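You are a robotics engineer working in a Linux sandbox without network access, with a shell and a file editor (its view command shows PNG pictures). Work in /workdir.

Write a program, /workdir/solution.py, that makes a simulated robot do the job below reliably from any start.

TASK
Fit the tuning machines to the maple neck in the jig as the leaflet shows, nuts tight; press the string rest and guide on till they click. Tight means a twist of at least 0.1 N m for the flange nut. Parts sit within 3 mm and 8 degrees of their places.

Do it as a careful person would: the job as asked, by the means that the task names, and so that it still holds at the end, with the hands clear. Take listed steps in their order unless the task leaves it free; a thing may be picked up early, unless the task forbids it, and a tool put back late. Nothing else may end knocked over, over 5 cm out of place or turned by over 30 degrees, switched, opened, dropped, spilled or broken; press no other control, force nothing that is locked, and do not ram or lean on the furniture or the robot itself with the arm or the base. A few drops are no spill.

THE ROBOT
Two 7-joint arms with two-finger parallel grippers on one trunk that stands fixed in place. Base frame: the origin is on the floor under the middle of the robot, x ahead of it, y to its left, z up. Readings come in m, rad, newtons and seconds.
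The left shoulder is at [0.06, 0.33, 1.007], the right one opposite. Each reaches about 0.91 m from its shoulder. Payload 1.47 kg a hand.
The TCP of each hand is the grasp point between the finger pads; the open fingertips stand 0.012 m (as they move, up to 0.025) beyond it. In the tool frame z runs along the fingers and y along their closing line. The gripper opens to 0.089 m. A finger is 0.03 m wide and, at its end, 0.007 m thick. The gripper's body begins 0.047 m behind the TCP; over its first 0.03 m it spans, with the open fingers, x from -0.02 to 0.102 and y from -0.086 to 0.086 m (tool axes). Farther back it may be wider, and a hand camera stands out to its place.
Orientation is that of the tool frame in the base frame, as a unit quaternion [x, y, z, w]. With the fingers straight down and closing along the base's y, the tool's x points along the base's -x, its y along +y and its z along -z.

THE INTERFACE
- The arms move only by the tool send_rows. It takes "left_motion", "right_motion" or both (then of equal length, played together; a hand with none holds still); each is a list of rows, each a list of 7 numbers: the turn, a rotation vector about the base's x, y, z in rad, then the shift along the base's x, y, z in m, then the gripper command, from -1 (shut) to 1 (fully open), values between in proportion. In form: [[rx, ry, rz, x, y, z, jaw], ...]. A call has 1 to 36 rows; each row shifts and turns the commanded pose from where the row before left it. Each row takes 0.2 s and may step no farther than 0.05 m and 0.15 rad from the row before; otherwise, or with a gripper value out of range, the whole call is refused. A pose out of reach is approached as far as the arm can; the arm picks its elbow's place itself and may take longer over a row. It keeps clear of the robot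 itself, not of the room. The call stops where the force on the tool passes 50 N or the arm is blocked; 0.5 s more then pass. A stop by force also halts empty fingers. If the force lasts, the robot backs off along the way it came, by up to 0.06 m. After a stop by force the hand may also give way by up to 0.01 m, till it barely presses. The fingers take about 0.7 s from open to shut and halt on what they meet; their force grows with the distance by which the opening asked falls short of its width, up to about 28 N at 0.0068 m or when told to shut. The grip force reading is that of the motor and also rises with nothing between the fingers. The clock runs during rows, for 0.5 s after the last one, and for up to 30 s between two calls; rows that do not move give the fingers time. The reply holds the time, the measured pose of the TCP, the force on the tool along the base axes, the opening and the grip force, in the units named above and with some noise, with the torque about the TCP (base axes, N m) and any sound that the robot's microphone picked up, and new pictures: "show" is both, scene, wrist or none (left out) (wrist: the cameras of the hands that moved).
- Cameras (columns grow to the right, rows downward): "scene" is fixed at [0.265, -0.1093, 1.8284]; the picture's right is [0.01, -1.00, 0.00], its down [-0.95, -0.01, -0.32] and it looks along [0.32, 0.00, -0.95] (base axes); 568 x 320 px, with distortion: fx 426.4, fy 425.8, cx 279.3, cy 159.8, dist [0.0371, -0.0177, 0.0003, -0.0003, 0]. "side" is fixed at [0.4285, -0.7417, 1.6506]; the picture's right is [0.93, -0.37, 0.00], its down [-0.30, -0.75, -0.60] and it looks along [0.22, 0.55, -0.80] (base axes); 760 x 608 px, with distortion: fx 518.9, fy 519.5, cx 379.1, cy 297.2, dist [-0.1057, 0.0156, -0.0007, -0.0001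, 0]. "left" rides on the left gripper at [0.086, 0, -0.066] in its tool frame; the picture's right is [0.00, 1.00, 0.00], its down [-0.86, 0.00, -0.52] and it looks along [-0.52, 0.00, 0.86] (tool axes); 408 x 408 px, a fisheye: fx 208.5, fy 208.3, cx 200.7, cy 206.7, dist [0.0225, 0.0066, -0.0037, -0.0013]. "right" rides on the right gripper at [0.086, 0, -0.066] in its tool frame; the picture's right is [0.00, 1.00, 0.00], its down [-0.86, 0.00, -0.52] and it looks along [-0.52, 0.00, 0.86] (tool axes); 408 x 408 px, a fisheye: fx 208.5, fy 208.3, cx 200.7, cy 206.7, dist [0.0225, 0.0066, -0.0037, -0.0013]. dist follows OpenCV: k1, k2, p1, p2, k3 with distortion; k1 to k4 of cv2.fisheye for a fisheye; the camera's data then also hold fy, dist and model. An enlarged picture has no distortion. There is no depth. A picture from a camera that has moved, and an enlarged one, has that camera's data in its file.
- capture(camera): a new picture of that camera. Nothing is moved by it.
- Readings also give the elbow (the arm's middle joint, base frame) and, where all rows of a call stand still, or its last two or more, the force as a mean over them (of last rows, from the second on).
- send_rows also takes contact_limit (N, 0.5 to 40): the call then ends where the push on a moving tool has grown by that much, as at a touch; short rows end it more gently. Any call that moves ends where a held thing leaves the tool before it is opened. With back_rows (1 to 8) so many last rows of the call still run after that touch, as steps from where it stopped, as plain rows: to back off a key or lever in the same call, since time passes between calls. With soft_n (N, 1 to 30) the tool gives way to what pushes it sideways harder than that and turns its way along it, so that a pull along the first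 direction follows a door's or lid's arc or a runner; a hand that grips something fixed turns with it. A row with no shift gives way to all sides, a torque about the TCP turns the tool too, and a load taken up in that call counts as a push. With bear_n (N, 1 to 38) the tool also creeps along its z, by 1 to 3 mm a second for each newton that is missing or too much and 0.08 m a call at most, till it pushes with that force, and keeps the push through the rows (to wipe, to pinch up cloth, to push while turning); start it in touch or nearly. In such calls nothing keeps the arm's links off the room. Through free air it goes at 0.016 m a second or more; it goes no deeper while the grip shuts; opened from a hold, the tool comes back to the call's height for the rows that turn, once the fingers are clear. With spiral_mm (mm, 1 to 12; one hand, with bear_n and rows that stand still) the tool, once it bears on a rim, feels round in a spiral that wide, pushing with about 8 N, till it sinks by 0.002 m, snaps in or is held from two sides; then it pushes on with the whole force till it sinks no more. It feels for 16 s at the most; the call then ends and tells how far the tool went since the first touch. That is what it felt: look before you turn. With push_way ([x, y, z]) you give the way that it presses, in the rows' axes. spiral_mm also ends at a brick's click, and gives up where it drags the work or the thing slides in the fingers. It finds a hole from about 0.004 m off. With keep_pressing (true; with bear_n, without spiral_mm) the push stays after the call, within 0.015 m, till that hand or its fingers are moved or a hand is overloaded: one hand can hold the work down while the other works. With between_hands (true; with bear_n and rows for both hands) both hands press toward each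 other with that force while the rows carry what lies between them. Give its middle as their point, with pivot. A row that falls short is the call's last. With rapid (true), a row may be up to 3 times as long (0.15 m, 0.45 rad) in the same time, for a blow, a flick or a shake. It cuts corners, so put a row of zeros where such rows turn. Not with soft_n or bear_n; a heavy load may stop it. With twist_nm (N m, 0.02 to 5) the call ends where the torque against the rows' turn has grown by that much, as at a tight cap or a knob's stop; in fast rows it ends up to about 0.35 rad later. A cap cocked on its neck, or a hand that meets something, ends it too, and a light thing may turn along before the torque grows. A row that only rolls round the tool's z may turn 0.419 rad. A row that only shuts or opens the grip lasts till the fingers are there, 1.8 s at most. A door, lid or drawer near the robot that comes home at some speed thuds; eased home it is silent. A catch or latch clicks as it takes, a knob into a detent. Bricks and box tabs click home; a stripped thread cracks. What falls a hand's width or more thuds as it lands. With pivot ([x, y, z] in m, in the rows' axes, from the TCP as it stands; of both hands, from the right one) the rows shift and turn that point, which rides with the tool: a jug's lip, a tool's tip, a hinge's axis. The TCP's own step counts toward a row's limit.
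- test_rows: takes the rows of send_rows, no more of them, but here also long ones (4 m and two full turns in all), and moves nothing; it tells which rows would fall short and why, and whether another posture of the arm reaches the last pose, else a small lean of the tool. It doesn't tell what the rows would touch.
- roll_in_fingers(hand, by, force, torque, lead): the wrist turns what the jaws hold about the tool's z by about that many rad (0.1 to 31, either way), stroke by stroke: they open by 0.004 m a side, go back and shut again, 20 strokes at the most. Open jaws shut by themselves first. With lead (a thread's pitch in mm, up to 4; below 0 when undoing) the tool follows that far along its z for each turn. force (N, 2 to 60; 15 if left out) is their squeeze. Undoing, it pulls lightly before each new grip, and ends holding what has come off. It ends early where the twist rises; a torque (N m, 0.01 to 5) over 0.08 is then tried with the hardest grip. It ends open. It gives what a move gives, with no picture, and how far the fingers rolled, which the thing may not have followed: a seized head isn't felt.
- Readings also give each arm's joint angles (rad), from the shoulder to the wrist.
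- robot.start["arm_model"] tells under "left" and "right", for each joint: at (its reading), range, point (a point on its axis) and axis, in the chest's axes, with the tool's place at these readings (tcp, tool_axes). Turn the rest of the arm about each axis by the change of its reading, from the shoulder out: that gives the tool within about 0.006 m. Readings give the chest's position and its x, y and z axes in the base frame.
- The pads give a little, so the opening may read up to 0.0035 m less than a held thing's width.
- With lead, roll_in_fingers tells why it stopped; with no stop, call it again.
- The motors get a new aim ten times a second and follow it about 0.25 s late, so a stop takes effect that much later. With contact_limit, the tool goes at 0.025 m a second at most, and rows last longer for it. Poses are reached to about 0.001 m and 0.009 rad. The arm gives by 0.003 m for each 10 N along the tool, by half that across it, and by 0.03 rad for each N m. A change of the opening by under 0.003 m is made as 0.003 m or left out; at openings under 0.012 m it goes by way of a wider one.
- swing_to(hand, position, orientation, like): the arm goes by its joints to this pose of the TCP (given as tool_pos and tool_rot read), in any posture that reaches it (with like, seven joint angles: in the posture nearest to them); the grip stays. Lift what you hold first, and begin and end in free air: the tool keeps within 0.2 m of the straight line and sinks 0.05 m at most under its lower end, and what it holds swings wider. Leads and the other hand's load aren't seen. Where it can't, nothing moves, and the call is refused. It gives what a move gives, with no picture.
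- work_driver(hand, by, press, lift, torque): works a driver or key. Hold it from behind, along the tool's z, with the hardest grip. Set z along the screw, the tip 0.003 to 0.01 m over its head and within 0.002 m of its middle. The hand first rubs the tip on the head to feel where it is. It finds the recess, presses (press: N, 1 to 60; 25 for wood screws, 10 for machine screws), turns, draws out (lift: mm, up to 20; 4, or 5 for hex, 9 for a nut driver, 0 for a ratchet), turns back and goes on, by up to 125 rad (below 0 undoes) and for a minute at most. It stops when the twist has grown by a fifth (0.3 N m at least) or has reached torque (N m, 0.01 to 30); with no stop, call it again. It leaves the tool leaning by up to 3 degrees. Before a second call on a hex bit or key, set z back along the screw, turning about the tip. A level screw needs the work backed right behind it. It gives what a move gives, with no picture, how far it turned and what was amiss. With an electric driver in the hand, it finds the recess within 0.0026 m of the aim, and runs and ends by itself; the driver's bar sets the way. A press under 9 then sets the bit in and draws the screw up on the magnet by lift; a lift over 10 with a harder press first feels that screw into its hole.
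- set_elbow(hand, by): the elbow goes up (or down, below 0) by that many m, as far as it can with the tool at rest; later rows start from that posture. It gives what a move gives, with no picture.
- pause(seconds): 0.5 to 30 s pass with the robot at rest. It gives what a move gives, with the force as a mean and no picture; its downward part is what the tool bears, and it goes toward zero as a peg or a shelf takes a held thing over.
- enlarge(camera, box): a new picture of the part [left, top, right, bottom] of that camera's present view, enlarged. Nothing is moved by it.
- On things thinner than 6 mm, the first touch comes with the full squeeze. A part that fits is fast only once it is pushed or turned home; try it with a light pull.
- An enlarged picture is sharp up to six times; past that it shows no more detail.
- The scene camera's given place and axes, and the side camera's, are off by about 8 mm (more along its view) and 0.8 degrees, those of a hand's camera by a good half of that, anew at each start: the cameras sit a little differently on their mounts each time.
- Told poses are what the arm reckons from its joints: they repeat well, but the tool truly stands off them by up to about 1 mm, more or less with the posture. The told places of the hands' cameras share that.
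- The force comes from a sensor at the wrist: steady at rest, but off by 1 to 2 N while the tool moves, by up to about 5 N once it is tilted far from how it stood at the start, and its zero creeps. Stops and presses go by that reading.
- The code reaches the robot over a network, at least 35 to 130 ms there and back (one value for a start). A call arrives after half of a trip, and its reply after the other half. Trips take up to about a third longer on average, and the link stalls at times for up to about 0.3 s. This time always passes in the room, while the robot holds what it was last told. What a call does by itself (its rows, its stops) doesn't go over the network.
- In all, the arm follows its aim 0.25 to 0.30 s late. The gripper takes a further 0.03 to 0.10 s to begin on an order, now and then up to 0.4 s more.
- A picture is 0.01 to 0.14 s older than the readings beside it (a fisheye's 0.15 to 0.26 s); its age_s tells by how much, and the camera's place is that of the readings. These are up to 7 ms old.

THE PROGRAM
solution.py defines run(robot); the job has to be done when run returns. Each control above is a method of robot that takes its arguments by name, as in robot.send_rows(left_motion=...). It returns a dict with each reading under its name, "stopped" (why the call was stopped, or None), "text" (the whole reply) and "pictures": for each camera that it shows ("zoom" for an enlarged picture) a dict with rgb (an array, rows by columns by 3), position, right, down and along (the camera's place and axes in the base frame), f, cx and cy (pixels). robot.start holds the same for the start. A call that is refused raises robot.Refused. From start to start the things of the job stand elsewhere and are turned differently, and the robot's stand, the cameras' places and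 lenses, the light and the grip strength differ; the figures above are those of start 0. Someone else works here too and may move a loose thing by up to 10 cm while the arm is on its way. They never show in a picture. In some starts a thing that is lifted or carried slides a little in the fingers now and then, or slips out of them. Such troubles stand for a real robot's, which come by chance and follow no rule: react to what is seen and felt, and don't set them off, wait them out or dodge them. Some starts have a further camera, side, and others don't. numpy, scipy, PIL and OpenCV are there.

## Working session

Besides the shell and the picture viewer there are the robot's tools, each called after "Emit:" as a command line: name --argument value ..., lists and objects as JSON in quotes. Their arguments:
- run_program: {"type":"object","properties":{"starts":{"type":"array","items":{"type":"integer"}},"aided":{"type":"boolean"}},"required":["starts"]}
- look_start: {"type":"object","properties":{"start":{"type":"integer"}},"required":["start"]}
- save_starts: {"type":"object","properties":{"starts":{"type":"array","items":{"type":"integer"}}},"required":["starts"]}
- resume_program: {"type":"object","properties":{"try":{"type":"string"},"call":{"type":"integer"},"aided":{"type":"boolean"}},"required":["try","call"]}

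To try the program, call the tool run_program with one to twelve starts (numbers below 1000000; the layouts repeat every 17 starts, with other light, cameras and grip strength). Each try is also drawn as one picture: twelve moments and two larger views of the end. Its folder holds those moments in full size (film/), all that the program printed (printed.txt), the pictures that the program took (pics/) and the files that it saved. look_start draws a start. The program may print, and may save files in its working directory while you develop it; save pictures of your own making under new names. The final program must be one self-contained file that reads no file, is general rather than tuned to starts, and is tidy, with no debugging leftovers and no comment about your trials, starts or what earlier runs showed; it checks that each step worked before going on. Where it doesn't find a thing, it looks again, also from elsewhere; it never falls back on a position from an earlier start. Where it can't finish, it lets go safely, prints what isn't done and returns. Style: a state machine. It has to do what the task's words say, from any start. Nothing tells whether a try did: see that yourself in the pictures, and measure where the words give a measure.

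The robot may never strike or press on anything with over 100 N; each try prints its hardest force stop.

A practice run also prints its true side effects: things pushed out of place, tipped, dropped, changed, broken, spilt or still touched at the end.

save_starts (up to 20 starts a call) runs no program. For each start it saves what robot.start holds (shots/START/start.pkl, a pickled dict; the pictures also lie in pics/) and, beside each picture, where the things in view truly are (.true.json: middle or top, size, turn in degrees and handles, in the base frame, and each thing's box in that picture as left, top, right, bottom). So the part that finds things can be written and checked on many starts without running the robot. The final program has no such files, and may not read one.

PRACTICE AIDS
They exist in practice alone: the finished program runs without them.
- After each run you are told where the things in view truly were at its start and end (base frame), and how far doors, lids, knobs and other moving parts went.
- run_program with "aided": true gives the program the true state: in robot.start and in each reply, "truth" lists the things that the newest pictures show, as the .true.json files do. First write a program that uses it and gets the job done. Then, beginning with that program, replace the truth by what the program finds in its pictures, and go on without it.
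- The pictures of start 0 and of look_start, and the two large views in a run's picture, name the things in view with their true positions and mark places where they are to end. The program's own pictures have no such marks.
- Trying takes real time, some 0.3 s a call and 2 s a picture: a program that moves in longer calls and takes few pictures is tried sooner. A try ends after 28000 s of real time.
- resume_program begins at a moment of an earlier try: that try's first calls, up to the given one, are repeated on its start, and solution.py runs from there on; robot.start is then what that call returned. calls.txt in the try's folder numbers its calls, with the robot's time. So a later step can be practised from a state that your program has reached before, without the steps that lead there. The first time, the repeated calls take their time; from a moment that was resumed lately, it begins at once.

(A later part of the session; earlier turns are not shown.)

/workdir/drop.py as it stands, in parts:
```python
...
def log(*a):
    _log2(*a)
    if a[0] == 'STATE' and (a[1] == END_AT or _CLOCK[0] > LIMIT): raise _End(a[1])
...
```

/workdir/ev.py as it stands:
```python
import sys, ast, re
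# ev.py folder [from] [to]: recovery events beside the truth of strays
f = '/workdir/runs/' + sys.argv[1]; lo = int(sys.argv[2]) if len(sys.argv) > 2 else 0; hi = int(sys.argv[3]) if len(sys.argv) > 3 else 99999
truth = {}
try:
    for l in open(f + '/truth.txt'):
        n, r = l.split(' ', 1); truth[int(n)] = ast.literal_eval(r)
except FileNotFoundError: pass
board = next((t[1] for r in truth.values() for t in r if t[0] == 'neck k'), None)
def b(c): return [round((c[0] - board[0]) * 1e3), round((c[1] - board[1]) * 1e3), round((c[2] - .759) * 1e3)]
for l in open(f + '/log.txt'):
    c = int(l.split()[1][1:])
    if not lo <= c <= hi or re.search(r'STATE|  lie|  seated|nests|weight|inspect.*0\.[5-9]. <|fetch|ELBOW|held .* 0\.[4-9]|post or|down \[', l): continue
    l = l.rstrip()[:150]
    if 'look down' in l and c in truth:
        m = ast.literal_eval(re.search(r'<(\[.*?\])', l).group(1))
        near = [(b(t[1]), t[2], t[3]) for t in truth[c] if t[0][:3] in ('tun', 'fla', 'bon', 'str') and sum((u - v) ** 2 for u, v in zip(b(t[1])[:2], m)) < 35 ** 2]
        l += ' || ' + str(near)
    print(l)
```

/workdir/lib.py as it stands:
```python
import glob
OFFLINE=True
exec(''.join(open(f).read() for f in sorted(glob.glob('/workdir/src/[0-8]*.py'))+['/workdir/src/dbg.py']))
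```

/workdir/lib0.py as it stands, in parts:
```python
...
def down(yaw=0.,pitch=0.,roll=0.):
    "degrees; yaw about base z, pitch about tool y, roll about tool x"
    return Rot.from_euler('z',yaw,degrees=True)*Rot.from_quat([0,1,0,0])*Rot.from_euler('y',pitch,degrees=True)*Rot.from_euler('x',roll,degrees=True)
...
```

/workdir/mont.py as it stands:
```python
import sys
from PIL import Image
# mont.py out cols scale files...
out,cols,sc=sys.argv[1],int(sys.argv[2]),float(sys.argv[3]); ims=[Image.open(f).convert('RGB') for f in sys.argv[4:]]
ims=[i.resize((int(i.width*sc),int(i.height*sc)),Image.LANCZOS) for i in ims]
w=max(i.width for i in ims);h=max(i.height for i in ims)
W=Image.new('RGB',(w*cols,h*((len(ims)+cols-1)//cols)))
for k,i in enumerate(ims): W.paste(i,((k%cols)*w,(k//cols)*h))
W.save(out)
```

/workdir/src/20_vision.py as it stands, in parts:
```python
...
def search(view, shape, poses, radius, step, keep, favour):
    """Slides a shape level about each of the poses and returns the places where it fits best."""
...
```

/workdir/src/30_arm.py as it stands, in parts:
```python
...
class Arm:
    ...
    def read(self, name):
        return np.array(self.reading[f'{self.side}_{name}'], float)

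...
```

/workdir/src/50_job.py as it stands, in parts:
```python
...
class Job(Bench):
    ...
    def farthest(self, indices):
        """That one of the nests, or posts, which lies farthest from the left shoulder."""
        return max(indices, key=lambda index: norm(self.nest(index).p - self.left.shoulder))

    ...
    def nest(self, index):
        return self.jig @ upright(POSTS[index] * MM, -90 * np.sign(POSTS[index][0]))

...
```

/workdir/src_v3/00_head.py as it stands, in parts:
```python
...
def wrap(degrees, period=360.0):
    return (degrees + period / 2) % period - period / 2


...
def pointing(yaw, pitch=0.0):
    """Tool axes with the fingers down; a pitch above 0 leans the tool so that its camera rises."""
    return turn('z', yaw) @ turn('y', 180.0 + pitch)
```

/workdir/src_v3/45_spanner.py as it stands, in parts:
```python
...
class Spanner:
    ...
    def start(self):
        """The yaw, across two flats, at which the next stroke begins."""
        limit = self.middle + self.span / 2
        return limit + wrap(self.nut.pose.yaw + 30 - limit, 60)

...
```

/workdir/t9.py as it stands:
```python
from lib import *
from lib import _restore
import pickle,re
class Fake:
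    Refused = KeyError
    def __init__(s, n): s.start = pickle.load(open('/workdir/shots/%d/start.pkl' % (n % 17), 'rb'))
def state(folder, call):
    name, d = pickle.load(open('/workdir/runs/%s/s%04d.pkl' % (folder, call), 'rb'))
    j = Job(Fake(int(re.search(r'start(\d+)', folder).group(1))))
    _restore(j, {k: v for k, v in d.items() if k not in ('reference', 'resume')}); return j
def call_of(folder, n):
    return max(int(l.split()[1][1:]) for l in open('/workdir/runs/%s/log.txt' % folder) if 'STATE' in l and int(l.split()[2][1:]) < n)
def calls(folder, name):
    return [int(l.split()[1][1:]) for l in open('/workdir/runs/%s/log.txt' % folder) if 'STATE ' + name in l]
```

Emit:
run_program --starts '[69,76,86,87,89,95,97,101]' --aided true

```text
start 69: the program ran to its end; ended at 484 s after 252 calls; force stops 0; side effects: none; picture: runs/039_start69/film.png
truly, at the start (base frame, m): tuning machine middle [0.412, 0.19, 0.781], turned -19.0 degrees; tuning machine middle [0.561, 0.222, 0.781], turned 150.0 degrees; tuning machine middle [0.564, 0.291, 0.781], turned -6.0 degrees; tuning machine middle [0.482, 0.254, 0.781], turned -94.0 degrees; tuning machine middle [0.479, 0.215, 0.781], turned 87.0 degrees; tuning machine middle [0.488, 0.092, 0.781], turned 27.0 degrees; maple neck middle [0.387, -0.273, 0.784], turned -90.0 degrees; flange nut middle [0.514, 0.328, 0.758], turned 52.0 degrees; flange nut middle [0.5, 0.157, 0.763], turned -139.0 degrees; flange nut middle [0.42, 0.14, 0.763], turned 13.0 degrees; flange nut middle [0.4, 0.283, 0.763], turned 82.0 degrees; flange nut middle [0.351, 0.245, 0.763], turned -124.0 degrees; flange nut middle [0.343, 0.181, 0.763], turned 176.0 degrees; bone string rest middle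 [0.333, 0.129, 0.762], turned 174.0 degrees; string guide middle [0.387, 0.132, 0.765], turned -90.0 degrees; neck kit board middle [0.465, -0.14, 0.76], turned -90.0 degrees
truly, at the end (base frame, m): tuning machine middle [0.559, -0.041, 0.796], turned -90.0 degrees; tuning machine middle [0.481, -0.04, 0.796], turned 90.0 degrees; tuning machine middle [0.559, -0.001, 0.796], turned -90.0 degrees; tuning machine middle [0.559, -0.081, 0.796], turned -91.0 degrees; tuning machine middle [0.481, -0.08, 0.796], turned 90.0 degrees; tuning machine middle [0.481, 0.0, 0.796], turned 90.0 degrees; maple neck middle [0.387, -0.273, 0.784], turned -90.0 degrees; flange nut middle [0.514, 0.328, 0.758], turned 52.0 degrees; flange nut middle [0.5, 0.157, 0.763], turned -139.0 degrees; flange nut middle [0.42, 0.14, 0.763], turned 13.0 degrees; flange nut middle [0.4, 0.283, 0.763], turned 82.0 degrees; flange nut middle [0.351, 0.245, 0.763], turned -124.0 degrees; flange nut middle [0.343, 0.181, 0.763], turned 176.0 degrees; bone string rest middle [0.333, 0.129, 0.762], turned 174.0 degrees; string guide middle [0.387, 0.132, 0.765], turned -90.0 degrees; neck kit board middle [0.465, -0.14, 0.76], turned -90.0 degrees
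seat_tuner: the tuner has slipped out of the fingers
seat_tuner: the tuner has shifted in the fingers
ended at sight_jig 484

start 76: the program ran to its end; ended at 459 s after 237 calls; force stops 0; side effects: none; picture: runs/039_start76/film.png
truly, at the start (base frame, m): tuning machine middle [0.647, 0.276, 0.781], turned 125.0 degrees; tuning machine middle [0.652, 0.217, 0.781], turned 63.0 degrees; tuning machine middle [0.642, 0.142, 0.781], turned 45.0 degrees; tuning machine middle [0.582, 0.254, 0.781], turned -94.0 degrees; tuning machine middle [0.584, 0.135, 0.781], turned -176.0 degrees; tuning machine middle [0.533, 0.129, 0.781], turned 128.0 degrees; maple neck middle [0.487, -0.273, 0.784], turned -90.0 degrees; flange nut middle [0.45, 0.317, 0.763], turned -153.0 degrees; flange nut middle [0.531, 0.18, 0.763], turned -91.0 degrees; flange nut middle [0.485, 0.178, 0.763], turned 52.0 degrees; flange nut middle [0.467, 0.27, 0.763], turned -39.0 degrees; flange nut middle [0.467, 0.224, 0.763], turned -22.0 degrees; flange nut middle [0.448, 0.167, 0.763], turned 125.0 degrees; bone string rest middle [0.435, 0.124, 0.762], turned 136.0 degrees; string guide middle [0.618, 0.069, 0.765], turned -72.0 degrees; neck kit board middle [0.565, -0.14, 0.76], turned -90.0 degrees
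truly, at the end (base frame, m): tuning machine middle [0.58, -0.04, 0.796], turned 91.0 degrees; tuning machine middle [0.658, 0.0, 0.796], turned -90.0 degrees; tuning machine middle [0.58, -0.001, 0.796], turned 90.0 degrees; tuning machine middle [0.658, -0.08, 0.796], turned -90.0 degrees; tuning machine middle [0.658, -0.04, 0.796], turned -89.0 degrees; tuning machine middle [0.58, -0.08, 0.796], turned 90.0 degrees; maple neck middle [0.487, -0.273, 0.784], turned -90.0 degrees; flange nut middle [0.45, 0.317, 0.763], turned -153.0 degrees; flange nut middle [0.531, 0.18, 0.763], turned -91.0 degrees; flange nut middle [0.485, 0.178, 0.763], turned 52.0 degrees; flange nut middle [0.467, 0.27, 0.763], turned -39.0 degrees; flange nut middle [0.467, 0.224, 0.763], turned -22.0 degrees; flange nut middle [0.448, 0.167, 0.763], turned 125.0 degrees; bone string rest middle [0.435, 0.124, 0.762], turned 136.0 degrees; string guide middle [0.618, 0.069, 0.765], turned -72.0 degrees; neck kit board middle [0.565, -0.14, 0.76], turned -90.0 degrees
seat_tuner: the tuner has shifted in the fingers
ended at sight_jig 458

start 86: the program ran to its end; ended at 390 s after 204 calls; force stops 0; side effects: none; picture: runs/039_start86/film.png
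truly, at the start (base frame, m): tuning machine middle [0.412, 0.19, 0.781], turned -19.0 degrees; tuning machine middle [0.561, 0.222, 0.781], turned 150.0 degrees; tuning machine middle [0.564, 0.291, 0.781], turned -6.0 degrees; tuning machine middle [0.482, 0.254, 0.781], turned -94.0 degrees; tuning machine middle [0.479, 0.215, 0.781], turned 87.0 degrees; tuning machine middle [0.488, 0.092, 0.781], turned 27.0 degrees; maple neck middle [0.387, -0.273, 0.784], turned -90.0 degrees; flange nut middle [0.514, 0.328, 0.758], turned 52.0 degrees; flange nut middle [0.5, 0.157, 0.763], turned -139.0 degrees; flange nut middle [0.42, 0.14, 0.763], turned 13.0 degrees; flange nut middle [0.4, 0.283, 0.763], turned 82.0 degrees; flange nut middle [0.351, 0.245, 0.763], turned -124.0 degrees; flange nut middle [0.343, 0.181, 0.763], turned 176.0 degrees; bone string rest middle [0.333, 0.129, 0.762], turned 174.0 degrees; string guide middle [0.387, 0.132, 0.765], turned -90.0 degrees; neck kit board middle [0.465, -0.14, 0.76], turned -90.0 degrees
truly, at the end (base frame, m): tuning machine middle [0.559, -0.041, 0.796], turned -91.0 degrees; tuning machine middle [0.481, -0.04, 0.796], turned 91.0 degrees; tuning machine middle [0.559, -0.001, 0.796], turned -90.0 degrees; tuning machine middle [0.559, -0.08, 0.796], turned -90.0 degrees; tuning machine middle [0.481, -0.08, 0.796], turned 90.0 degrees; tuning machine middle [0.481, -0.001, 0.796], turned 90.0 degrees; maple neck middle [0.387, -0.273, 0.784], turned -90.0 degrees; flange nut middle [0.514, 0.328, 0.758], turned 52.0 degrees; flange nut middle [0.5, 0.157, 0.763], turned -139.0 degrees; flange nut middle [0.42, 0.14, 0.763], turned 13.0 degrees; flange nut middle [0.4, 0.283, 0.763], turned 82.0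 degrees; flange nut middle [0.351, 0.245, 0.763], turned -124.0 degrees; flange nut middle [0.343, 0.181, 0.763], turned 176.0 degrees; bone string rest middle [0.333, 0.129, 0.762], turned 174.0 degrees; string guide middle [0.387, 0.132, 0.765], turned -90.0 degrees; neck kit board middle [0.465, -0.14, 0.76], turned -90.0 degrees
ended at sight_jig 390

start 87: the program ran to its end; ended at 462 s after 237 calls; force stops 1, the hardest at 50 N; side effects: none; picture: runs/039_start87/film.png
truly, at the start (base frame, m): tuning machine middle [0.552, 0.376, 0.781], turned -84.0 degrees; tuning machine middle [0.553, 0.326, 0.781], turned 3.0 degrees; tuning machine middle [0.552, 0.24, 0.781], turned -87.0 degrees; tuning machine middle [0.478, 0.361, 0.781], turned 22.0 degrees; tuning machine middle [0.491, 0.257, 0.781], turned 23.0 degrees; tuning machine middle [0.508, 0.185, 0.781], turned 108.0 degrees; maple neck middle [0.387, -0.173, 0.784], turned -90.0 degrees; flange nut middle [0.363, 0.414, 0.763], turned -3.0 degrees; flange nut middle [0.413, 0.344, 0.763], turned -73.0 degrees; flange nut middle [0.413, 0.298, 0.763], turned -56.0 degrees; flange nut middle [0.367, 0.37, 0.763], turned -39.0 degrees; flange nut middle [0.367, 0.324, 0.763], turned -22.0 degrees; flange nut middle [0.348, 0.265, 0.763], turned -25.0 degrees; bone string rest middle [0.417, 0.225, 0.762], turned 36.0 degrees; string guide middle [0.555, 0.19, 0.765], turned 4.0 degrees; neck kit board middle [0.465, -0.04, 0.76], turned -90.0 degrees
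truly, at the end (base frame, m): tuning machine middle [0.481, 0.1, 0.796], turned 90.0 degrees; tuning machine middle [0.481, 0.02, 0.796], turned 90.0 degrees; tuning machine middle [0.559, 0.02, 0.796], turned -90.0 degrees; tuning machine middle [0.558, 0.1, 0.796], turned -90.0 degrees; tuning machine middle [0.559, 0.06, 0.796], turned -90.0 degrees; tuning machine middle [0.481, 0.06, 0.796], turned 90.0 degrees; maple neck middle [0.387, -0.173, 0.784], turned -90.0 degrees; flange nut middle [0.363, 0.414, 0.763], turned -3.0 degrees; flange nut middle [0.413, 0.344, 0.763], turned -73.0 degrees; flange nut middle [0.413, 0.298, 0.763], turned -56.0 degrees; flange nut middle [0.367, 0.37, 0.763], turned -39.0 degrees; flange nut middle [0.367, 0.324, 0.763], turned -22.0 degrees; flange nut middle [0.348, 0.265, 0.763], turned -25.0 degrees; bone string rest middle [0.417, 0.225, 0.762], turned 36.0 degrees; string guide middle [0.557, 0.151, 0.765], turned 2.0 degrees; neck kit board middle [0.465, -0.04, 0.76], turned -90.0 degrees
seat_tuner: the tuner has slipped out of the fingers
seat_tuner: the tuner has slipped out of the fingers
ended at sight_jig 462

start 89: the program ran to its end; ended at 388 s after 205 calls; force stops 0; side effects: none; picture: runs/039_start89/film.png
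truly, at the start (base frame, m): tuning machine middle [0.552, 0.326, 0.781], turned -84.0 degrees; tuning machine middle [0.552, 0.255, 0.781], turned -98.0 degrees; tuning machine middle [0.567, 0.192, 0.781], turned 122.0 degrees; tuning machine middle [0.486, 0.314, 0.781], turned 115.0 degrees; tuning machine middle [0.482, 0.239, 0.781], turned -81.0 degrees; tuning machine middle [0.448, 0.179, 0.781], turned 31.0 degrees; maple neck middle [0.387, -0.223, 0.784], turned -90.0 degrees; flange nut middle [0.331, 0.35, 0.763], turned 151.0 degrees; flange nut middle [0.413, 0.294, 0.763], turned -73.0 degrees; flange nut middle [0.413, 0.248, 0.763], turned -56.0 degrees; flange nut middle [0.357, 0.314, 0.763], turned 54.0 degrees; flange nut middle [0.367, 0.274, 0.763], turned -22.0 degrees; flange nut middle [0.367, 0.228, 0.763], turned -5.0 degrees; bone string rest middle [0.352, 0.125, 0.762], turned 9.0 degrees; string guide middle [0.505, 0.184, 0.765], turned 20.0 degrees; neck kit board middle [0.465, -0.09, 0.76], turned -90.0 degrees
truly, at the end (base frame, m): tuning machine middle [0.559, 0.05, 0.796], turned -90.0 degrees; tuning machine middle [0.559, -0.031, 0.796], turned -90.0 degrees; tuning machine middle [0.481, -0.03, 0.796], turned 90.0 degrees; tuning machine middle [0.481, 0.01, 0.796], turned 90.0 degrees; tuning machine middle [0.559, 0.01, 0.796], turned -90.0 degrees; tuning machine middle [0.481, 0.05, 0.796], turned 90.0 degrees; maple neck middle [0.387, -0.223, 0.784], turned -90.0 degrees; flange nut middle [0.331, 0.35, 0.763], turned 151.0 degrees; flange nut middle [0.413, 0.294, 0.763], turned -73.0 degrees; flange nut middle [0.413, 0.248, 0.763], turned -56.0 degrees; flange nut middle [0.357, 0.314, 0.763], turned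 54.0 degrees; flange nut middle [0.367, 0.274, 0.763], turned -22.0 degrees; flange nut middle [0.367, 0.228, 0.763], turned -5.0 degrees; bone string rest middle [0.352, 0.125, 0.762], turned 9.0 degrees; string guide middle [0.505, 0.184, 0.765], turned 20.0 degrees; neck kit board middle [0.465, -0.09, 0.76], turned -90.0 degrees
ended at sight_jig 388

start 95: the program ran to its end; ended at 567 s after 262 calls; force stops 0; side effects: none; picture: runs/039_start95/film.png
truly, at the start (base frame, m): tuning machine middle [0.62, 0.363, 0.781], turned 170.0 degrees; tuning machine middle [0.618, 0.301, 0.781], turned 176.0 degrees; tuning machine middle [0.602, 0.24, 0.781], turned -87.0 degrees; tuning machine middle [0.532, 0.354, 0.781], turned -94.0 degrees; tuning machine middle [0.563, 0.302, 0.781], turned -12.0 degrees; tuning machine middle [0.393, 0.257, 0.781], turned -127.0 degrees; maple neck middle [0.437, -0.173, 0.784], turned -90.0 degrees; flange nut middle [0.517, 0.405, 0.763], turned 29.0 degrees; flange nut middle [0.463, 0.344, 0.763], turned -73.0 degrees; flange nut middle [0.463, 0.298, 0.763], turned -56.0 degrees; flange nut middle [0.417, 0.37, 0.763], turned -39.0 degrees; flange nut middle [0.417, 0.324, 0.763], turned -22.0 degrees; flange nut middle [0.449, 0.249, 0.763], turned 142.0 degrees; bone string rest middle [0.465, 0.173, 0.762], turned 175.0 degrees; string guide middle [0.541, 0.172, 0.765], turned -85.0 degrees; neck kit board middle [0.515, -0.04, 0.76], turned -90.0 degrees
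truly, at the end (base frame, m): tuning machine middle [0.531, 0.02, 0.796], turned 89.0 degrees; tuning machine middle [0.609, 0.1, 0.796], turned -90.0 degrees; tuning machine middle [0.532, 0.06, 0.796], turned 90.0 degrees; tuning machine middle [0.609, 0.059, 0.796], turned -90.0 degrees; tuning machine middle [0.609, 0.02, 0.796], turned -90.0 degrees; tuning machine middle [0.531, 0.1, 0.796], turned 88.0 degrees; maple neck middle [0.437, -0.173, 0.784], turned -90.0 degrees; flange nut middle [0.517, 0.405, 0.763], turned 29.0 degrees; flange nut middle [0.463, 0.344, 0.763], turned -73.0 degrees; flange nut middle [0.463, 0.298, 0.763], turned -56.0 degrees; flange nut middle [0.417, 0.37, 0.763], turned -39.0 degrees; flange nut middle [0.417, 0.324, 0.763], turned -22.0 degrees; flange nut middle [0.449, 0.249, 0.763], turned 142.0 degrees; bone string rest middle [0.465, 0.173, 0.762], turned 176.0 degrees; string guide middle [0.541, 0.172, 0.765], turned -85.0 degrees; neck kit board middle [0.515, -0.04, 0.76], turned -90.0 degrees
seat_tuner: the tuner has slipped out of the fingers
ended at sight_jig 567

start 97: the program ran to its end; ended at 494 s after 247 calls; force stops 0; side effects: none; picture: runs/039_start97/film.png
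truly, at the start (base frame, m): tuning machine middle [0.602, 0.326, 0.781], turned -84.0 degrees; tuning machine middle [0.602, 0.255, 0.781], turned -98.0 degrees; tuning machine middle [0.618, 0.202, 0.781], turned -132.0 degrees; tuning machine middle [0.532, 0.304, 0.781], turned -94.0 degrees; tuning machine middle [0.532, 0.239, 0.781], turned -81.0 degrees; tuning machine middle [0.395, 0.133, 0.781], turned 79.0 degrees; maple neck middle [0.437, -0.223, 0.784], turned -90.0 degrees; flange nut middle [0.371, 0.273, 0.758], turned 45.0 degrees; flange nut middle [0.476, 0.204, 0.763], turned -102.0 degrees; flange nut middle [0.459, 0.299, 0.763], turned -149.0 degrees; flange nut middle [0.417, 0.32, 0.763], turned -39.0 degrees; flange nut middle [0.417, 0.274, 0.763], turned -22.0 degrees; flange nut middle [0.438, 0.211, 0.763], turned 90.0 degrees; bone string rest middle [0.53, 0.118, 0.762], turned 70.0 degrees; string guide middle [0.554, 0.162, 0.765], turned -64.0 degrees; neck kit board middle [0.515, -0.09, 0.76], turned -90.0 degrees
truly, at the end (base frame, m): tuning machine middle [0.607, 0.05, 0.796], turned -90.0 degrees; tuning machine middle [0.608, -0.03, 0.796], turned -90.0 degrees; tuning machine middle [0.53, -0.031, 0.796], turned 91.0 degrees; tuning machine middle [0.529, 0.049, 0.796], turned 90.0 degrees; tuning machine middle [0.608, 0.01, 0.796], turned -90.0 degrees; tuning machine middle [0.53, 0.009, 0.796], turned 90.0 degrees; maple neck middle [0.437, -0.223, 0.784], turned -90.0 degrees; flange nut middle [0.371, 0.273, 0.758], turned 44.0 degrees; flange nut middle [0.476, 0.204, 0.763], turned -102.0 degrees; flange nut middle [0.459, 0.299, 0.763], turned -149.0 degrees; flange nut middle [0.417, 0.32, 0.763],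 turned -39.0 degrees; flange nut middle [0.417, 0.274, 0.763], turned -22.0 degrees; flange nut middle [0.438, 0.211, 0.763], turned 90.0 degrees; bone string rest middle [0.53, 0.118, 0.762], turned 69.0 degrees; string guide middle [0.554, 0.162, 0.765], turned -64.0 degrees; neck kit board middle [0.515, -0.09, 0.76], turned -90.0 degrees
seat_tuner: the tuner does not go into its nest
ended at sight_jig 494

start 101: the program ran to its end; ended at 743 s after 306 calls; force stops 0; side effects: none; picture: runs/039_start101/film.png
truly, at the start (base frame, m): tuning machine middle [0.665, 0.385, 0.781], turned 13.0 degrees; tuning machine middle [0.65, 0.333, 0.781], turned -93.0 degrees; tuning machine middle [0.652, 0.24, 0.781], turned -87.0 degrees; tuning machine middle [0.582, 0.354, 0.781], turned -94.0 degrees; tuning machine middle [0.582, 0.289, 0.781], turned -81.0 degrees; tuning machine middle [0.582, 0.217, 0.781], turned -96.0 degrees; maple neck middle [0.487, -0.173, 0.784], turned -90.0 degrees; flange nut middle [0.477, 0.416, 0.763], turned 103.0 degrees; flange nut middle [0.513, 0.344, 0.763], turned -73.0 degrees; flange nut middle [0.471, 0.313, 0.763], turned 84.0 degrees; flange nut middle [0.521, 0.26, 0.763], turned 33.0 degrees; flange nut middle [0.518, 0.384, 0.763], turned 161.0 degrees; flange nut middle [0.467, 0.278, 0.763], turned -5.0 degrees; bone string rest middle [0.49, 0.188, 0.765], turned -90.0 degrees; string guide middle [0.551, 0.168, 0.765], turned 154.0 degrees; neck kit board middle [0.565, -0.04, 0.76], turned -90.0 degrees
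truly, at the end (base frame, m): tuning machine middle [0.58, 0.099, 0.796], turned 90.0 degrees; tuning machine middle [0.657, 0.059, 0.796], turned -90.0 degrees; tuning machine middle [0.658, 0.019, 0.796], turned -90.0 degrees; tuning machine middle [0.58, 0.02, 0.796], turned 91.0 degrees; tuning machine middle [0.579, 0.06, 0.796], turned 90.0 degrees; tuning machine middle [0.657, 0.099, 0.796], turned -90.0 degrees; maple neck middle [0.487, -0.173, 0.784], turned -90.0 degrees; flange nut middle [0.477, 0.416, 0.763], turned 103.0 degrees; flange nut middle [0.513, 0.344, 0.763], turned -73.0 degrees; flange nut middle [0.471, 0.313, 0.763], turned 84.0 degrees; flange nut middle [0.521, 0.26, 0.763], turned 33.0 degrees; flange nut middle [0.518, 0.384, 0.763], turned 161.0 degrees; flange nut middle [0.467, 0.278, 0.763], turned -5.0 degrees; bone string rest middle [0.49, 0.188, 0.765], turned -90.0 degrees; string guide middle [0.551, 0.168, 0.765], turned 154.0 degrees; neck kit board middle [0.565, -0.04, 0.76], turned -90.0 degrees
seat_tuner: the tuner has slipped out of the fingers
ended at sight_jig 743
```

```bash
cd /workdir; sed -i "s/STATE|  lie|/STATE|  trial|carry|spot|survey|  lie|/" ev.py; for s in 69 76 87 95 97 101; do echo == $s; python3 ev.py 039_start$s 40 | grep -v "take tuner width 8.[5-9]" | cut -c1-200 | head -22; done
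```

```text
== 69
  88 c40 v15 calibrated right [0.9, 1.3, 3.0] miss 0.15 n 6 <[386.8, -39.6, 785.2] yaw 0.0 tilt 0.0> error -3.12
 154 c74 v26 spiral [-0.5, -0.2, -0.1] [0.2, 0.2, 1.1] : it sank and bears again, or is held from
 187 c92 v32 stopped stopped in row 15 (left hand): the held thing left the tool; the commanded pose is now the measured one
 187 c92 v32 TROUBLE the tuner has slipped out of the fingers
 318 c165 v56 spiral [-0.0, -0.1, 0.0] [-0.5, 0.2, -0.2] : it sank and bears again, or is held from
 368 c191 v64 spiral [-0.8, 0.3, -0.2] [0.6, -0.3, 0.6] : it sank and bears again, or is held from
 422 c218 v72 spiral [-2.0, 0.5, 7.8] [0.2, 0.0, 0.0] : it sank and bears again, or is held from
 428 c222 v73 held tuner 0.32 <[-0.3, -0.6, 0.0] yaw 0.2 tilt 0.0> width 8.80
 428 c222 v73 TROUBLE the tuner has shifted in the fingers
 440 c225 v73 put down tuner <[80.0, 245.0, 0.0] yaw 150.0 tilt 0.0> [-0.2, 0.2, 7.6]
== 76
  88 c40 v15 calibrated right [0.6, -5.3, 1.6] miss 0.11 n 6 <[486.9, -39.9, 785.0] yaw -0.0 tilt 0.0> error -1.61
 167 c84 v32 inspect tuner  0.76 0.47 <[18.3, 289.7, 0.0] yaw -176.5 tilt 0.0>
 228 c120 v42 spiral [0.7, -0.5, 0.0] [-0.1, -0.2, 0.5] : it sank and bears again, or is held from
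 249 c132 v48 inspect tuner  0.70 0.49 <[100.6, 350.7, 0.0] yaw 64.0 tilt 0.0>
 270 c140 v49 held tuner 0.20 <[1.1, 0.2, 0.0] yaw 1.4 tilt 0.0> width 9.30
 270 c140 v49 TROUBLE the tuner has shifted in the fingers
 281 c144 v49 put down tuner <[-20.0, 245.0, 0.0] yaw -15.0 tilt 0.0> [0.6, -1.5, 14.2]
 324 c169 v57 spiral [0.5, -0.5, -0.2] [0.7, -0.3, 0.7] : it sank and bears again, or is held from
 345 c181 v63 inspect tuner  0.72 0.42 <[94.4, 424.6, 0.0] yaw 125.0 tilt 0.0>
 437 c223 v73 spiral [-2.3, 5.4, 5.8] [5.7, -3.2, 5.2]
== 87
  87 c40 v15 calibrated right [-3.0, -1.7, -0.6] miss 0.16 n 6 <[387.4, 59.5, 784.6] yaw -0.1 tilt 0.0> error 0.68
 177 c88 v32 stopped stopped in row 5 (left hand): the held thing left the tool; the commanded pose is now the measured one
 177 c88 v32 TROUBLE the tuner has slipped out of the fingers
 211 c107 v38 stopped stopped in row 17 (left hand): the force on the tool passed its limit at 50 N (the readings are from after the stop); the comman
 211 c107 v38 TROUBLE the tuner has slipped out of the fingers
 228 c119 v44 inspect tuner  0.77 0.48 <[32.1, 282.5, 0.0] yaw 24.0 tilt 0.0>
 261 c132 v46 spiral [-1.1, 0.1, -0.1] [-0.1, -0.1, 0.6] : it sank and bears again, or is held from
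 280 c144 v52 inspect tuner  0.73 0.48 <[18.9, 386.3, 0.0] yaw 23.5 tilt 0.0>
 315 c159 v54 spiral [-0.8, 0.1, 0.0] [0.6, -0.5, 0.1] : it sank and bears again, or is held from
 359 c183 v62 spiral [0.1, -0.1, 0.0] [-0.3, -0.7, 0.4] : it sank and bears again, or is held from
 454 c233 v78 spiral [-0.6, 1.4, -0.2] [0.1, -0.7, -0.1] : it sank and bears again, or is held from
== 95
  90 c40 v15 calibrated right [-2.6, 4.1, 4.2] miss 0.10 n 6 <[437.2, 59.7, 785.0] yaw -0.0 tilt 0.0> error -4.31
 140 c65 v24 stopped stopped in row 14 (left hand): the held thing left the tool; the commanded pose is now the measured one
 140 c65 v24 TROUBLE the tuner has slipped out of the fingers
 166 c82 v32 look down tuner 0.24 <[80.3, 110.4, 67.7] yaw -117.8 tilt 90.7> gap 13.20 || [([75, 125, 29], 65.0, 90)]
 186 c86 v34 look down tuner 0.26 <[-114.6, -285.7, 25.2] yaw -1.0 tilt 86.4> gap -24.59 || []
 219 c93 v37 hunt [(122, [56.0, 128.0, 14.0]), (100, [-111.0, 3.0, 26.0]), (90, [-136.0, -90.0, 0.0]), (90, [85.0, 103.0, 14.0]), (75, [79.0, 48.0, 19
 227 c99 v40 look down tuner 0.53 <[48.6, 121.1, 26.9] yaw -25.6 tilt 92.4> gap -0.11 || [([75, 125, 29], 65.0, 90)]
 250 c104 v40 rescue hold <[-22.8, 2.8, 37.0] yaw 173.0 tilt 87.6> pitch 68 tilt 24.38
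 259 c106 v40 put down tuner <[100.0, 245.0, 4.6] yaw 8.7 tilt 24.4> [0.4, -0.1, -0.8]
 306 c130 v47 spiral [0.4, -0.2, -0.2] [0.4, 0.1, 0.6] : it sank and bears again, or is held from
 357 c156 v55 spiral [-0.0, -0.7, -0.4] [0.6, 0.8, 0.7] : it sank and bears again, or is held from
 454 c205 v71 spiral [-0.0, -1.9, 0.0] [0.5, 0.1, 0.5] : it sank and bears again, or is held from
 474 c217 v77 inspect tuner  0.70 0.48 <[101.0, 245.8, 0.0] yaw 3.7 tilt 0.0>
 501 c229 v79 spiral [0.7, 1.0, -0.5] [0.4, 0.4, 0.1] : it sank and bears again, or is held from
 560 c258 v87 spiral [-0.5, -0.9, -0.7] [0.7, 0.5, -0.2] : it sank and bears again, or is held from
== 97
  87 c40 v15 calibrated right [4.8, 1.4, -4.2] miss 0.10 n 6 <[436.8, 10.1, 785.0] yaw -0.0 tilt 0.0> error 4.19
 149 c72 v26 spiral [-1.2, 0.4, -0.2] [-0.2, 0.1, -0.1] : it sank and bears again, or is held from
 253 c125 v42 spiral [-1.7, 5.5, 5.9] [5.6, -2.9, 4.0]
 284 c136 v44 spiral [-0.3, 6.6, 5.7] [-3.8, 3.3, 9.3]
 286 c137 v44 TROUBLE the tuner does not go into its nest
 299 c141 v44 put down tuner <[100.0, 305.0, 0.0] yaw 165.0 tilt 0.0> [0.6, 0.1, 0.0]
 392 c192 v60 spiral [-0.5, 1.0, 0.0] [0.1, 0.0, -0.1] : it sank and bears again, or is held from
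 487 c243 v76 spiral [-1.0, -1.1, 0.3] [0.1, -0.2, 0.1] : it sank and bears again, or is held from
== 101
  87 c40 v15 calibrated right [8.2, -0.3, -1.4] miss 0.14 n 6 <[486.8, 59.6, 784.6] yaw 0.0 tilt 0.0> error 1.43
 157 c71 v26 spiral [-2.7, -0.5, -0.3] [-4.8, 4.0, 7.2]
 232 c114 v40 stopped stopped in row 14 (left hand): the held thing left the tool; the commanded pose is now the measured one
 232 c114 v40 TROUBLE the tuner has slipped out of the fingers
 258 c131 v48 look down tuner 0.25 <[77.9, 158.9, 33.4] yaw 165.4 tilt 91.6> gap 3.50 || [([78, 183, 21], -94.0, 57)]
 277 c135 v50 look down tuner 0.28 <[-152.4, -255.3, 34.6] yaw -171.1 tilt 101.3> gap 12.47 || []
 302 c142 v53 hunt [(138, [72.0, 208.0, -1.0]), (118, [65.0, 176.0, 14.0]), (74, [141.0, 448.0, -10.0]), (63, [-156.0, -123.0, -10.0]), (62, [-154.0, 
 312 c148 v56 look down tuner 0.23 <[79.8, 201.5, 32.3] yaw 60.3 tilt 90.4> gap -0.65 || [([78, 183, 21], -94.0, 57)]
 341 c154 v59 look down tuner 0.22 <[71.4, 183.9, 39.9] yaw 3.6 tilt 76.1> gap 3.22 || [([78, 183, 21], -94.0, 57)]
 371 c160 v62 look down tuner 0.21 <[145.0, 424.5, 3.2] yaw -34.4 tilt 71.3> gap -7.02 || []
 401 c166 v65 look down tuner 0.18 <[-127.9, -124.4, 28.7] yaw -0.4 tilt 93.1> gap -0.03 || []
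 428 c172 v68 look down tuner 0.25 <[-143.3, 241.2, 8.1] yaw 3.0 tilt 88.6> gap 6.04 || []
 453 c178 v71 look down tuner 0.20 <[116.3, 458.1, 1.7] yaw 75.2 tilt 90.2> gap -11.01 || []
 519 c206 v82 hunt [(143, [74.0, 210.0, -1.0]), (126, [68.0, 178.0, 14.0]), (87, [137.0, 444.0, -1.0]), (84, [-154.0, 244.0, -10.0]), (77, [-153.0, 45
 528 c212 v85 look down tuner 0.48 <[64.9, 201.9, 9.5] yaw -93.8 tilt 56.1> gap 0.82 || [([78, 183, 21], -94.0, 57)]
 564 c220 v85 take tuner width 6.00 winding -74.35 lean 0.00 miss [0.0, -0.2, -0.1]
 566 c221 v85 rescue hold <[-17.5, -0.0, 49.7] yaw -179.9 tilt 123.9> pitch 56 tilt 0.11
 575 c223 v85 put down tuner <[60.0, 265.0, 0.0] yaw -10.7 tilt 0.1> [-0.5, 0.4, 4.3]
 672 c270 v100 spiral [-1.6, -1.5, 3.1] [1.3, 0.0, 0.2] : it sank and bears again, or is held from
 693 c279 v102 spiral [-0.4, 0.3, 1.4] [0.6, -0.2, 1.1] : it sank and bears again, or is held from
```

```bash
cd /workdir; for r in 034 038 039; do echo $r $(cat runs/${r}_*/log.txt | grep -A12 "STATE seat_tuner" | grep -c " down \[") $(cat runs/${r}_*/log.txt | grep -A12 "STATE seat_tuner" | grep -c " spiral"); done; grep -h -B6 "spiral \[-2.3, 5.4\|spiral \[-1.7, 5.5\|spiral \[-2.0, 0.5, 7.8\|spiral \[-2.7, -0.5" runs/039_*/log.txt | cut -c1-140; grep survey runs/039_start101/log.txt runs/039_start95/log.txt | cut -c1-80 | head -12; python3 mont.py pics/a.png 6 0.33 runs/039_start95/o03[0-2].jpg runs/039_start95/o03[89].jpg runs/039_start95/o040.jpg runs/039_start101/o04[678].jpg runs/039_start101/o08[345].jpg
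```

```text
034 0 0
038 54 32
039 53 29
 130 c64 v24 weight 0.10
 130 c64 v24 STATE seat_tuner
 130 c64 v24 carry 12 17.09 [16.0, 16.0, 23.0, 14.0, 14.0, 14.0]
 136 c67 v25 held tuner 0.54 <[-0.0, -0.3, 0.0] yaw 0.2 tilt 0.0> width 8.90
 136 c68 v26 nests 0.87 <[-0.2, 0.3, 0.0] yaw -0.2 tilt 0.0>
 140 c70 v26 down [-0.2, -0.0, 5.7] [0.0, 0.1, -0.4]
 157 c71 v26 spiral [-2.7, -0.5, -0.3] [-4.8, 4.0, 7.2] 
--
 405 c211 v70 weight 0.00
 405 c211 v70 STATE seat_tuner
 405 c211 v70 carry 9 12.76 [16.0, 23.0, 14.0, 14.0, 14.0]
 410 c214 v71 held tuner 0.46 <[0.2, 0.1, 0.0] yaw -0.7 tilt 0.0> width 8.80
 410 c215 v72 nests 0.66 <[-0.0, 0.4, 0.0] yaw -0.0 tilt 0.0>
 414 c217 v72 down [-0.3, 0.1, 7.9] [0.2, -0.1, 0.1]
 422 c218 v72 spiral [-2.0, 0.5, 7.8] [0.2, 0.0, 0.0] : it sank and bears again, or is held from
--
 405 c213 v71 weight 0.80
 405 c213 v71 STATE seat_tuner
 405 c213 v71 carry 9 13.08 [16.0, 19.0, 19.0, 14.0, 14.0]
 410 c216 v72 held tuner 0.45 <[-0.6, -0.2, 0.0] yaw -1.8 tilt 0.0> width 8.70
 410 c217 v73 nests 0.76 <[0.2, -0.2, 0.0] yaw -0.0 tilt 0.0>
 420 c222 v73 down [0.3, 0.4, 6.3] [0.8, 0.0, -0.5]
 437 c223 v73 spiral [-2.3, 5.4, 5.8] [5.7, -3.2, 5.2] 
--
 220 c115 v40 weight 0.30
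 220 c115 v40 STATE seat_tuner
 220 c115 v40 carry 18 24.35 [16.0, 16.0, 18.0, 13.0, 14.0, 14.0, 14.0, 14.0, 14.0]
 227 c118 v41 held tuner 0.51 <[-0.0, 0.1, 0.0] yaw -0.6 tilt 0.0> width 8.60
 227 c119 v42 nests 0.79 <[0.1, 0.2, 0.0] yaw -0.0 tilt 0.0>
 236 c124 v42 down [0.1, 0.5, 5.9] [-0.2, -0.2, 0.1]
 253 c125 v42 spiral [-1.7, 5.5, 5.9] [5.6, -2.9, 4.0] 
runs/039_start101/log.txt: 111 c57 v23 survey [6, 6, 1, 0, 1]
runs/039_start101/log.txt: 167 c81 v31 survey [5, 6, 1, 0, 1]
runs/039_start101/log.txt: 209 c106 v39 survey [4, 6, 1, 0, 1]
runs/039_start101/log.txt: 243 c125 v45 survey [3, 6, 1, 0, 2]
runs/039_start101/log.txt: 505 c201 v79 survey [2, 6, 1, 0, 2]
runs/039_start101/log.txt: 583 c231 v89 survey [3, 6, 1, 0, 1]
runs/039_start101/log.txt: 629 c256 v97 survey [2, 6, 1, 0, 1]
runs/039_start101/log.txt: 706 c289 v107 survey [1, 6, 1, 0, 1]
runs/039_start95/log.txt: 114 c57 v23 survey [6, 6, 0, 1, 1]
runs/039_start95/log.txt: 151 c76 v29 survey [5, 6, 0, 1, 1]
runs/039_start95/log.txt: 268 c114 v44 survey [6, 6, 0, 1, 1]
runs/039_start95/log.txt: 316 c140 v52 survey [5, 6, 0, 1, 2]
```

View /workdir/pics/a.png

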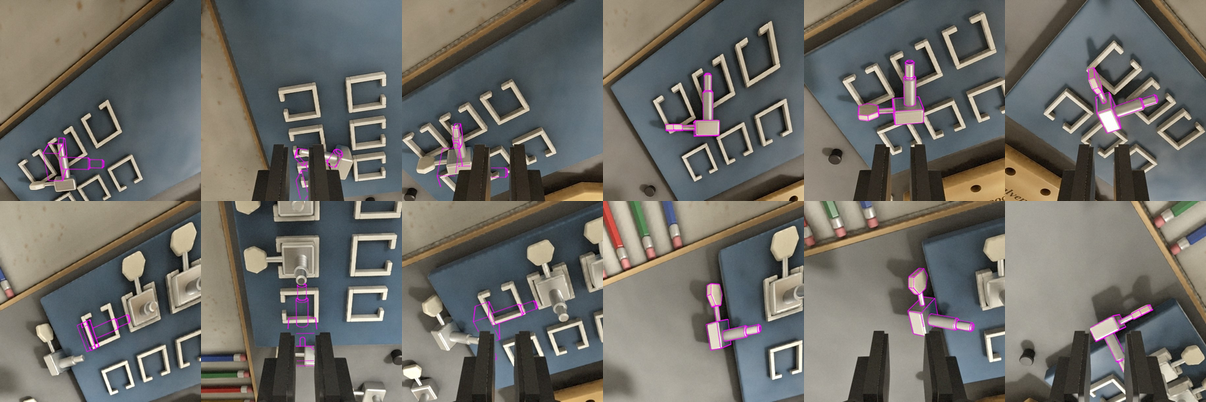

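```bash
cd /workdir; cat > t13.py <<'PY'
from t9 import *
import glob,ast
rows=[]
for f in sorted(glob.glob('runs/03[89]_*')):
    L=open(f+'/log.txt').read().split('\n'); folder=f[5:]
    for i,l in enumerate(L):
        if 'STATE seat_tuner' in l:
            blk=[]
            for m in L[i+1:]:
                if 'STATE' in m: break
                blk.append(m)
            held=[m for m in blk if ' held tuner' in m]; down=[m for m in blk if ' down [' in m]
            if not down: continue
            k=blk.index(down[0]); sp=blk[k+1] if k+1<len(blk) and 'spiral' in blk[k+1] else None
            j=state(folder,int(l.split()[1][1:])); nest=j.nest(j.farthest(j.empty_nests)); tool=nest@j.left.held[1]
            d=np.array(ast.literal_eval(re.search(r'(\[.*?\])',down[0]).group(1)))
            e=np.array(ast.literal_eval(re.search(r'(\[.*?\])',sp).group(1))) if sp else d
            yaw=float(re.search(r'yaw (\S+)',held[0]).group(1))
            print(folder[:3],folder[9:],'n',j.farthest(j.empty_nests),'S' if sp else '-','start(nest)',(d@nest.R)[:2].round(1),'end(nest)',(e@nest.R).round(1),'end(tool)',(e@pointing(tool.yaw))[:2].round(1),'hold yaw %.0f lean %.0f'%(wrap(j.left.held[1].yaw),180-tool.tilt),'dyaw',yaw) if f.startswith('runs/039') else 0
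            if abs(e[2])<1: rows.append([sp is not None,*(e@nest.R)[:2],*(e@pointing(tool.yaw))[:2],*(d@nest.R)[:2],*e[:2]])
rows=np.array(rows); 
for s in 0,1: r=rows[rows[:,0]==s]; print(s,len(r),r[:,1:].mean(0).round(2),r[:,1:].std(0).round(2))
PY
python3 t13.py | tail -30; python3 mont.py pics/a.png 6 0.33 runs/039_start101/o05[4-9].jpg
```

```text
039 86 n 4 S start(nest) [ 0.3 -0.4] end(nest) [ 0.5 -0.5 -0.9] end(tool) [0.3 0.6] hold yaw -160 lean 0 dyaw -0.5
039 86 n 3 - start(nest) [0.  0.1] end(nest) [ 0.   0.1 -0.1] end(tool) [-0.   0.1] hold yaw 10 lean 0 dyaw 0.3
039 86 n 5 - start(nest) [-0.4 -0.3] end(nest) [-0.4 -0.3  0. ] end(tool) [ 0.4 -0.2] hold yaw 10 lean 0 dyaw -0.9
039 87 n 0 - start(nest) [0.1 0. ] end(nest) [ 0.1  0.  -0.1] end(tool) [0.  0.1] hold yaw -110 lean 0 dyaw -0.4
039 87 n 2 S start(nest) [0.6 0. ] end(nest) [-0.1 -1.1 -0.1] end(tool) [-0.3  1.1] hold yaw -170 lean 0 dyaw 0.8
039 87 n 4 S start(nest) [0.1 0.1] end(nest) [-0.1 -0.8  0. ] end(tool) [-0.4  0.7] hold yaw -160 lean 0 dyaw -0.3
039 87 n 1 S start(nest) [-0.1 -0.1] end(nest) [-0.1 -0.1  0. ] end(tool) [-0.1  0.1] hold yaw 170 lean 0 dyaw -1.5
039 87 n 3 - start(nest) [-0.6 -0.2] end(nest) [-0.6 -0.2  0. ] end(tool) [ 0.6 -0.1] hold yaw 10 lean 8 dyaw -0.5
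039 87 n 5 S start(nest) [-0.3 -0.1] end(nest) [ 1.4  0.6 -0.2] end(tool) [ 1.3 -0.8] hold yaw 170 lean 0 dyaw 0.2
039 89 n 0 - start(nest) [0.3 0.2] end(nest) [0.3 0.2 0. ] end(tool) [0.2 0.3] hold yaw -100 lean 0 dyaw -0.1
039 89 n 2 - start(nest) [0.4 0.2] end(nest) [ 0.4  0.2 -0.1] end(tool) [0.3 0.4] hold yaw -100 lean 0 dyaw 0.5
039 89 n 1 S start(nest) [-0.6 -0.2] end(nest) [-0.4  0.6  0.2] end(tool) [0.3 0.7] hold yaw 10 lean 0 dyaw 0.4
039 89 n 4 - start(nest) [ 0.2 -0. ] end(nest) [ 0.2 -0.  -0.4] end(tool) [0.  0.2] hold yaw -100 lean 0 dyaw 0.3
039 89 n 3 S start(nest) [-0.2 -0.6] end(nest) [-0.6 -0.2 -0.2] end(tool) [ 0.6 -0.1] hold yaw 10 lean 0 dyaw -1.0
039 89 n 5 S start(nest) [-0.4 -0.8] end(nest) [1.3 0.4 0.3] end(tool) [ 1.2 -0.6] hold yaw 170 lean 0 dyaw 0.6
039 95 n 0 S start(nest) [0.3 0.8] end(nest) [ 0.2  0.4 -0.2] end(tool) [ 0.4 -0.2] hold yaw -150 lean 0 dyaw 0.7
039 95 n 2 S start(nest) [-0.2  0.7] end(nest) [ 0.7  0.  -0.4] end(tool) [0.1 0.7] hold yaw -100 lean 0 dyaw -0.3
039 95 n 4 - start(nest) [0.3 0.2] end(nest) [ 0.3  0.2 -0.2] end(tool) [0.1 0.3] hold yaw -80 lean 0 dyaw 0.5
039 95 n 1 S start(nest) [-0.2 -0.4] end(nest) [-1.9 -0.   0. ] end(tool) [1.9 0.3] hold yaw 10 lean 0 dyaw -0.0
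039 95 n 3 S start(nest) [-0.6 -0.6] end(nest) [ 1.  -0.7 -0.5] end(tool) [1.1 0.5] hold yaw 170 lean 0 dyaw 0.4
039 95 n 5 S start(nest) [-0.1  0.1] end(nest) [-0.9  0.5 -0.7] end(tool) [0.9 0.5] hold yaw 0 lean 0 dyaw -0.1
039 97 n 0 S start(nest) [-0.1  0.4] end(nest) [-0.4 -1.2 -0.2] end(tool) [-1.3 -0.2] hold yaw -100 lean 0 dyaw 0.5
039 97 n 2 - start(nest) [0.3 0.4] end(nest) [0.3 0.4 0. ] end(tool) [0.4 0.2] hold yaw -100 lean 0 dyaw -0.4
039 97 n 1 S start(nest) [ 0.5 -0.1] end(nest) [5.5 1.7 5.9] end(tool) [-5.5  1.7] hold yaw 0 lean 0 dyaw -0.6
039 97 n 1 - start(nest) [-0.7  0.1] end(nest) [-0.7  0.1  0. ] end(tool) [0.7 0.2] hold yaw 10 lean 0 dyaw 0.5
039 97 n 4 S start(nest) [0.3 0.2] end(nest) [-1.  -0.5  0. ] end(tool) [-0.7 -0.9] hold yaw -100 lean 0 dyaw -1.5
039 97 n 3 - start(nest) [-0.5 -0.4] end(nest) [-0.5 -0.4  0. ] end(tool) [ 0.6 -0.3] hold yaw 10 lean 0 dyaw -0.3
039 97 n 5 S start(nest) [-0.7 -0.7] end(nest) [-1.1  1.   0.3] end(tool) [1.3 0.8] hold yaw -10 lean 0 dyaw -1.2
0 45 [ 0.03  0.13  0.22  0.03  0.03  0.13  0.23 -0.19] [0.31 0.3  0.27 0.28 0.31 0.3  0.23 0.24]
1 55 [-0.03 -0.05  0.45  0.13 -0.06 -0.15 -0.35 -0.13] [0.99 0.81 0.98 0.68 0.26 0.4  0.73 0.99]
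```

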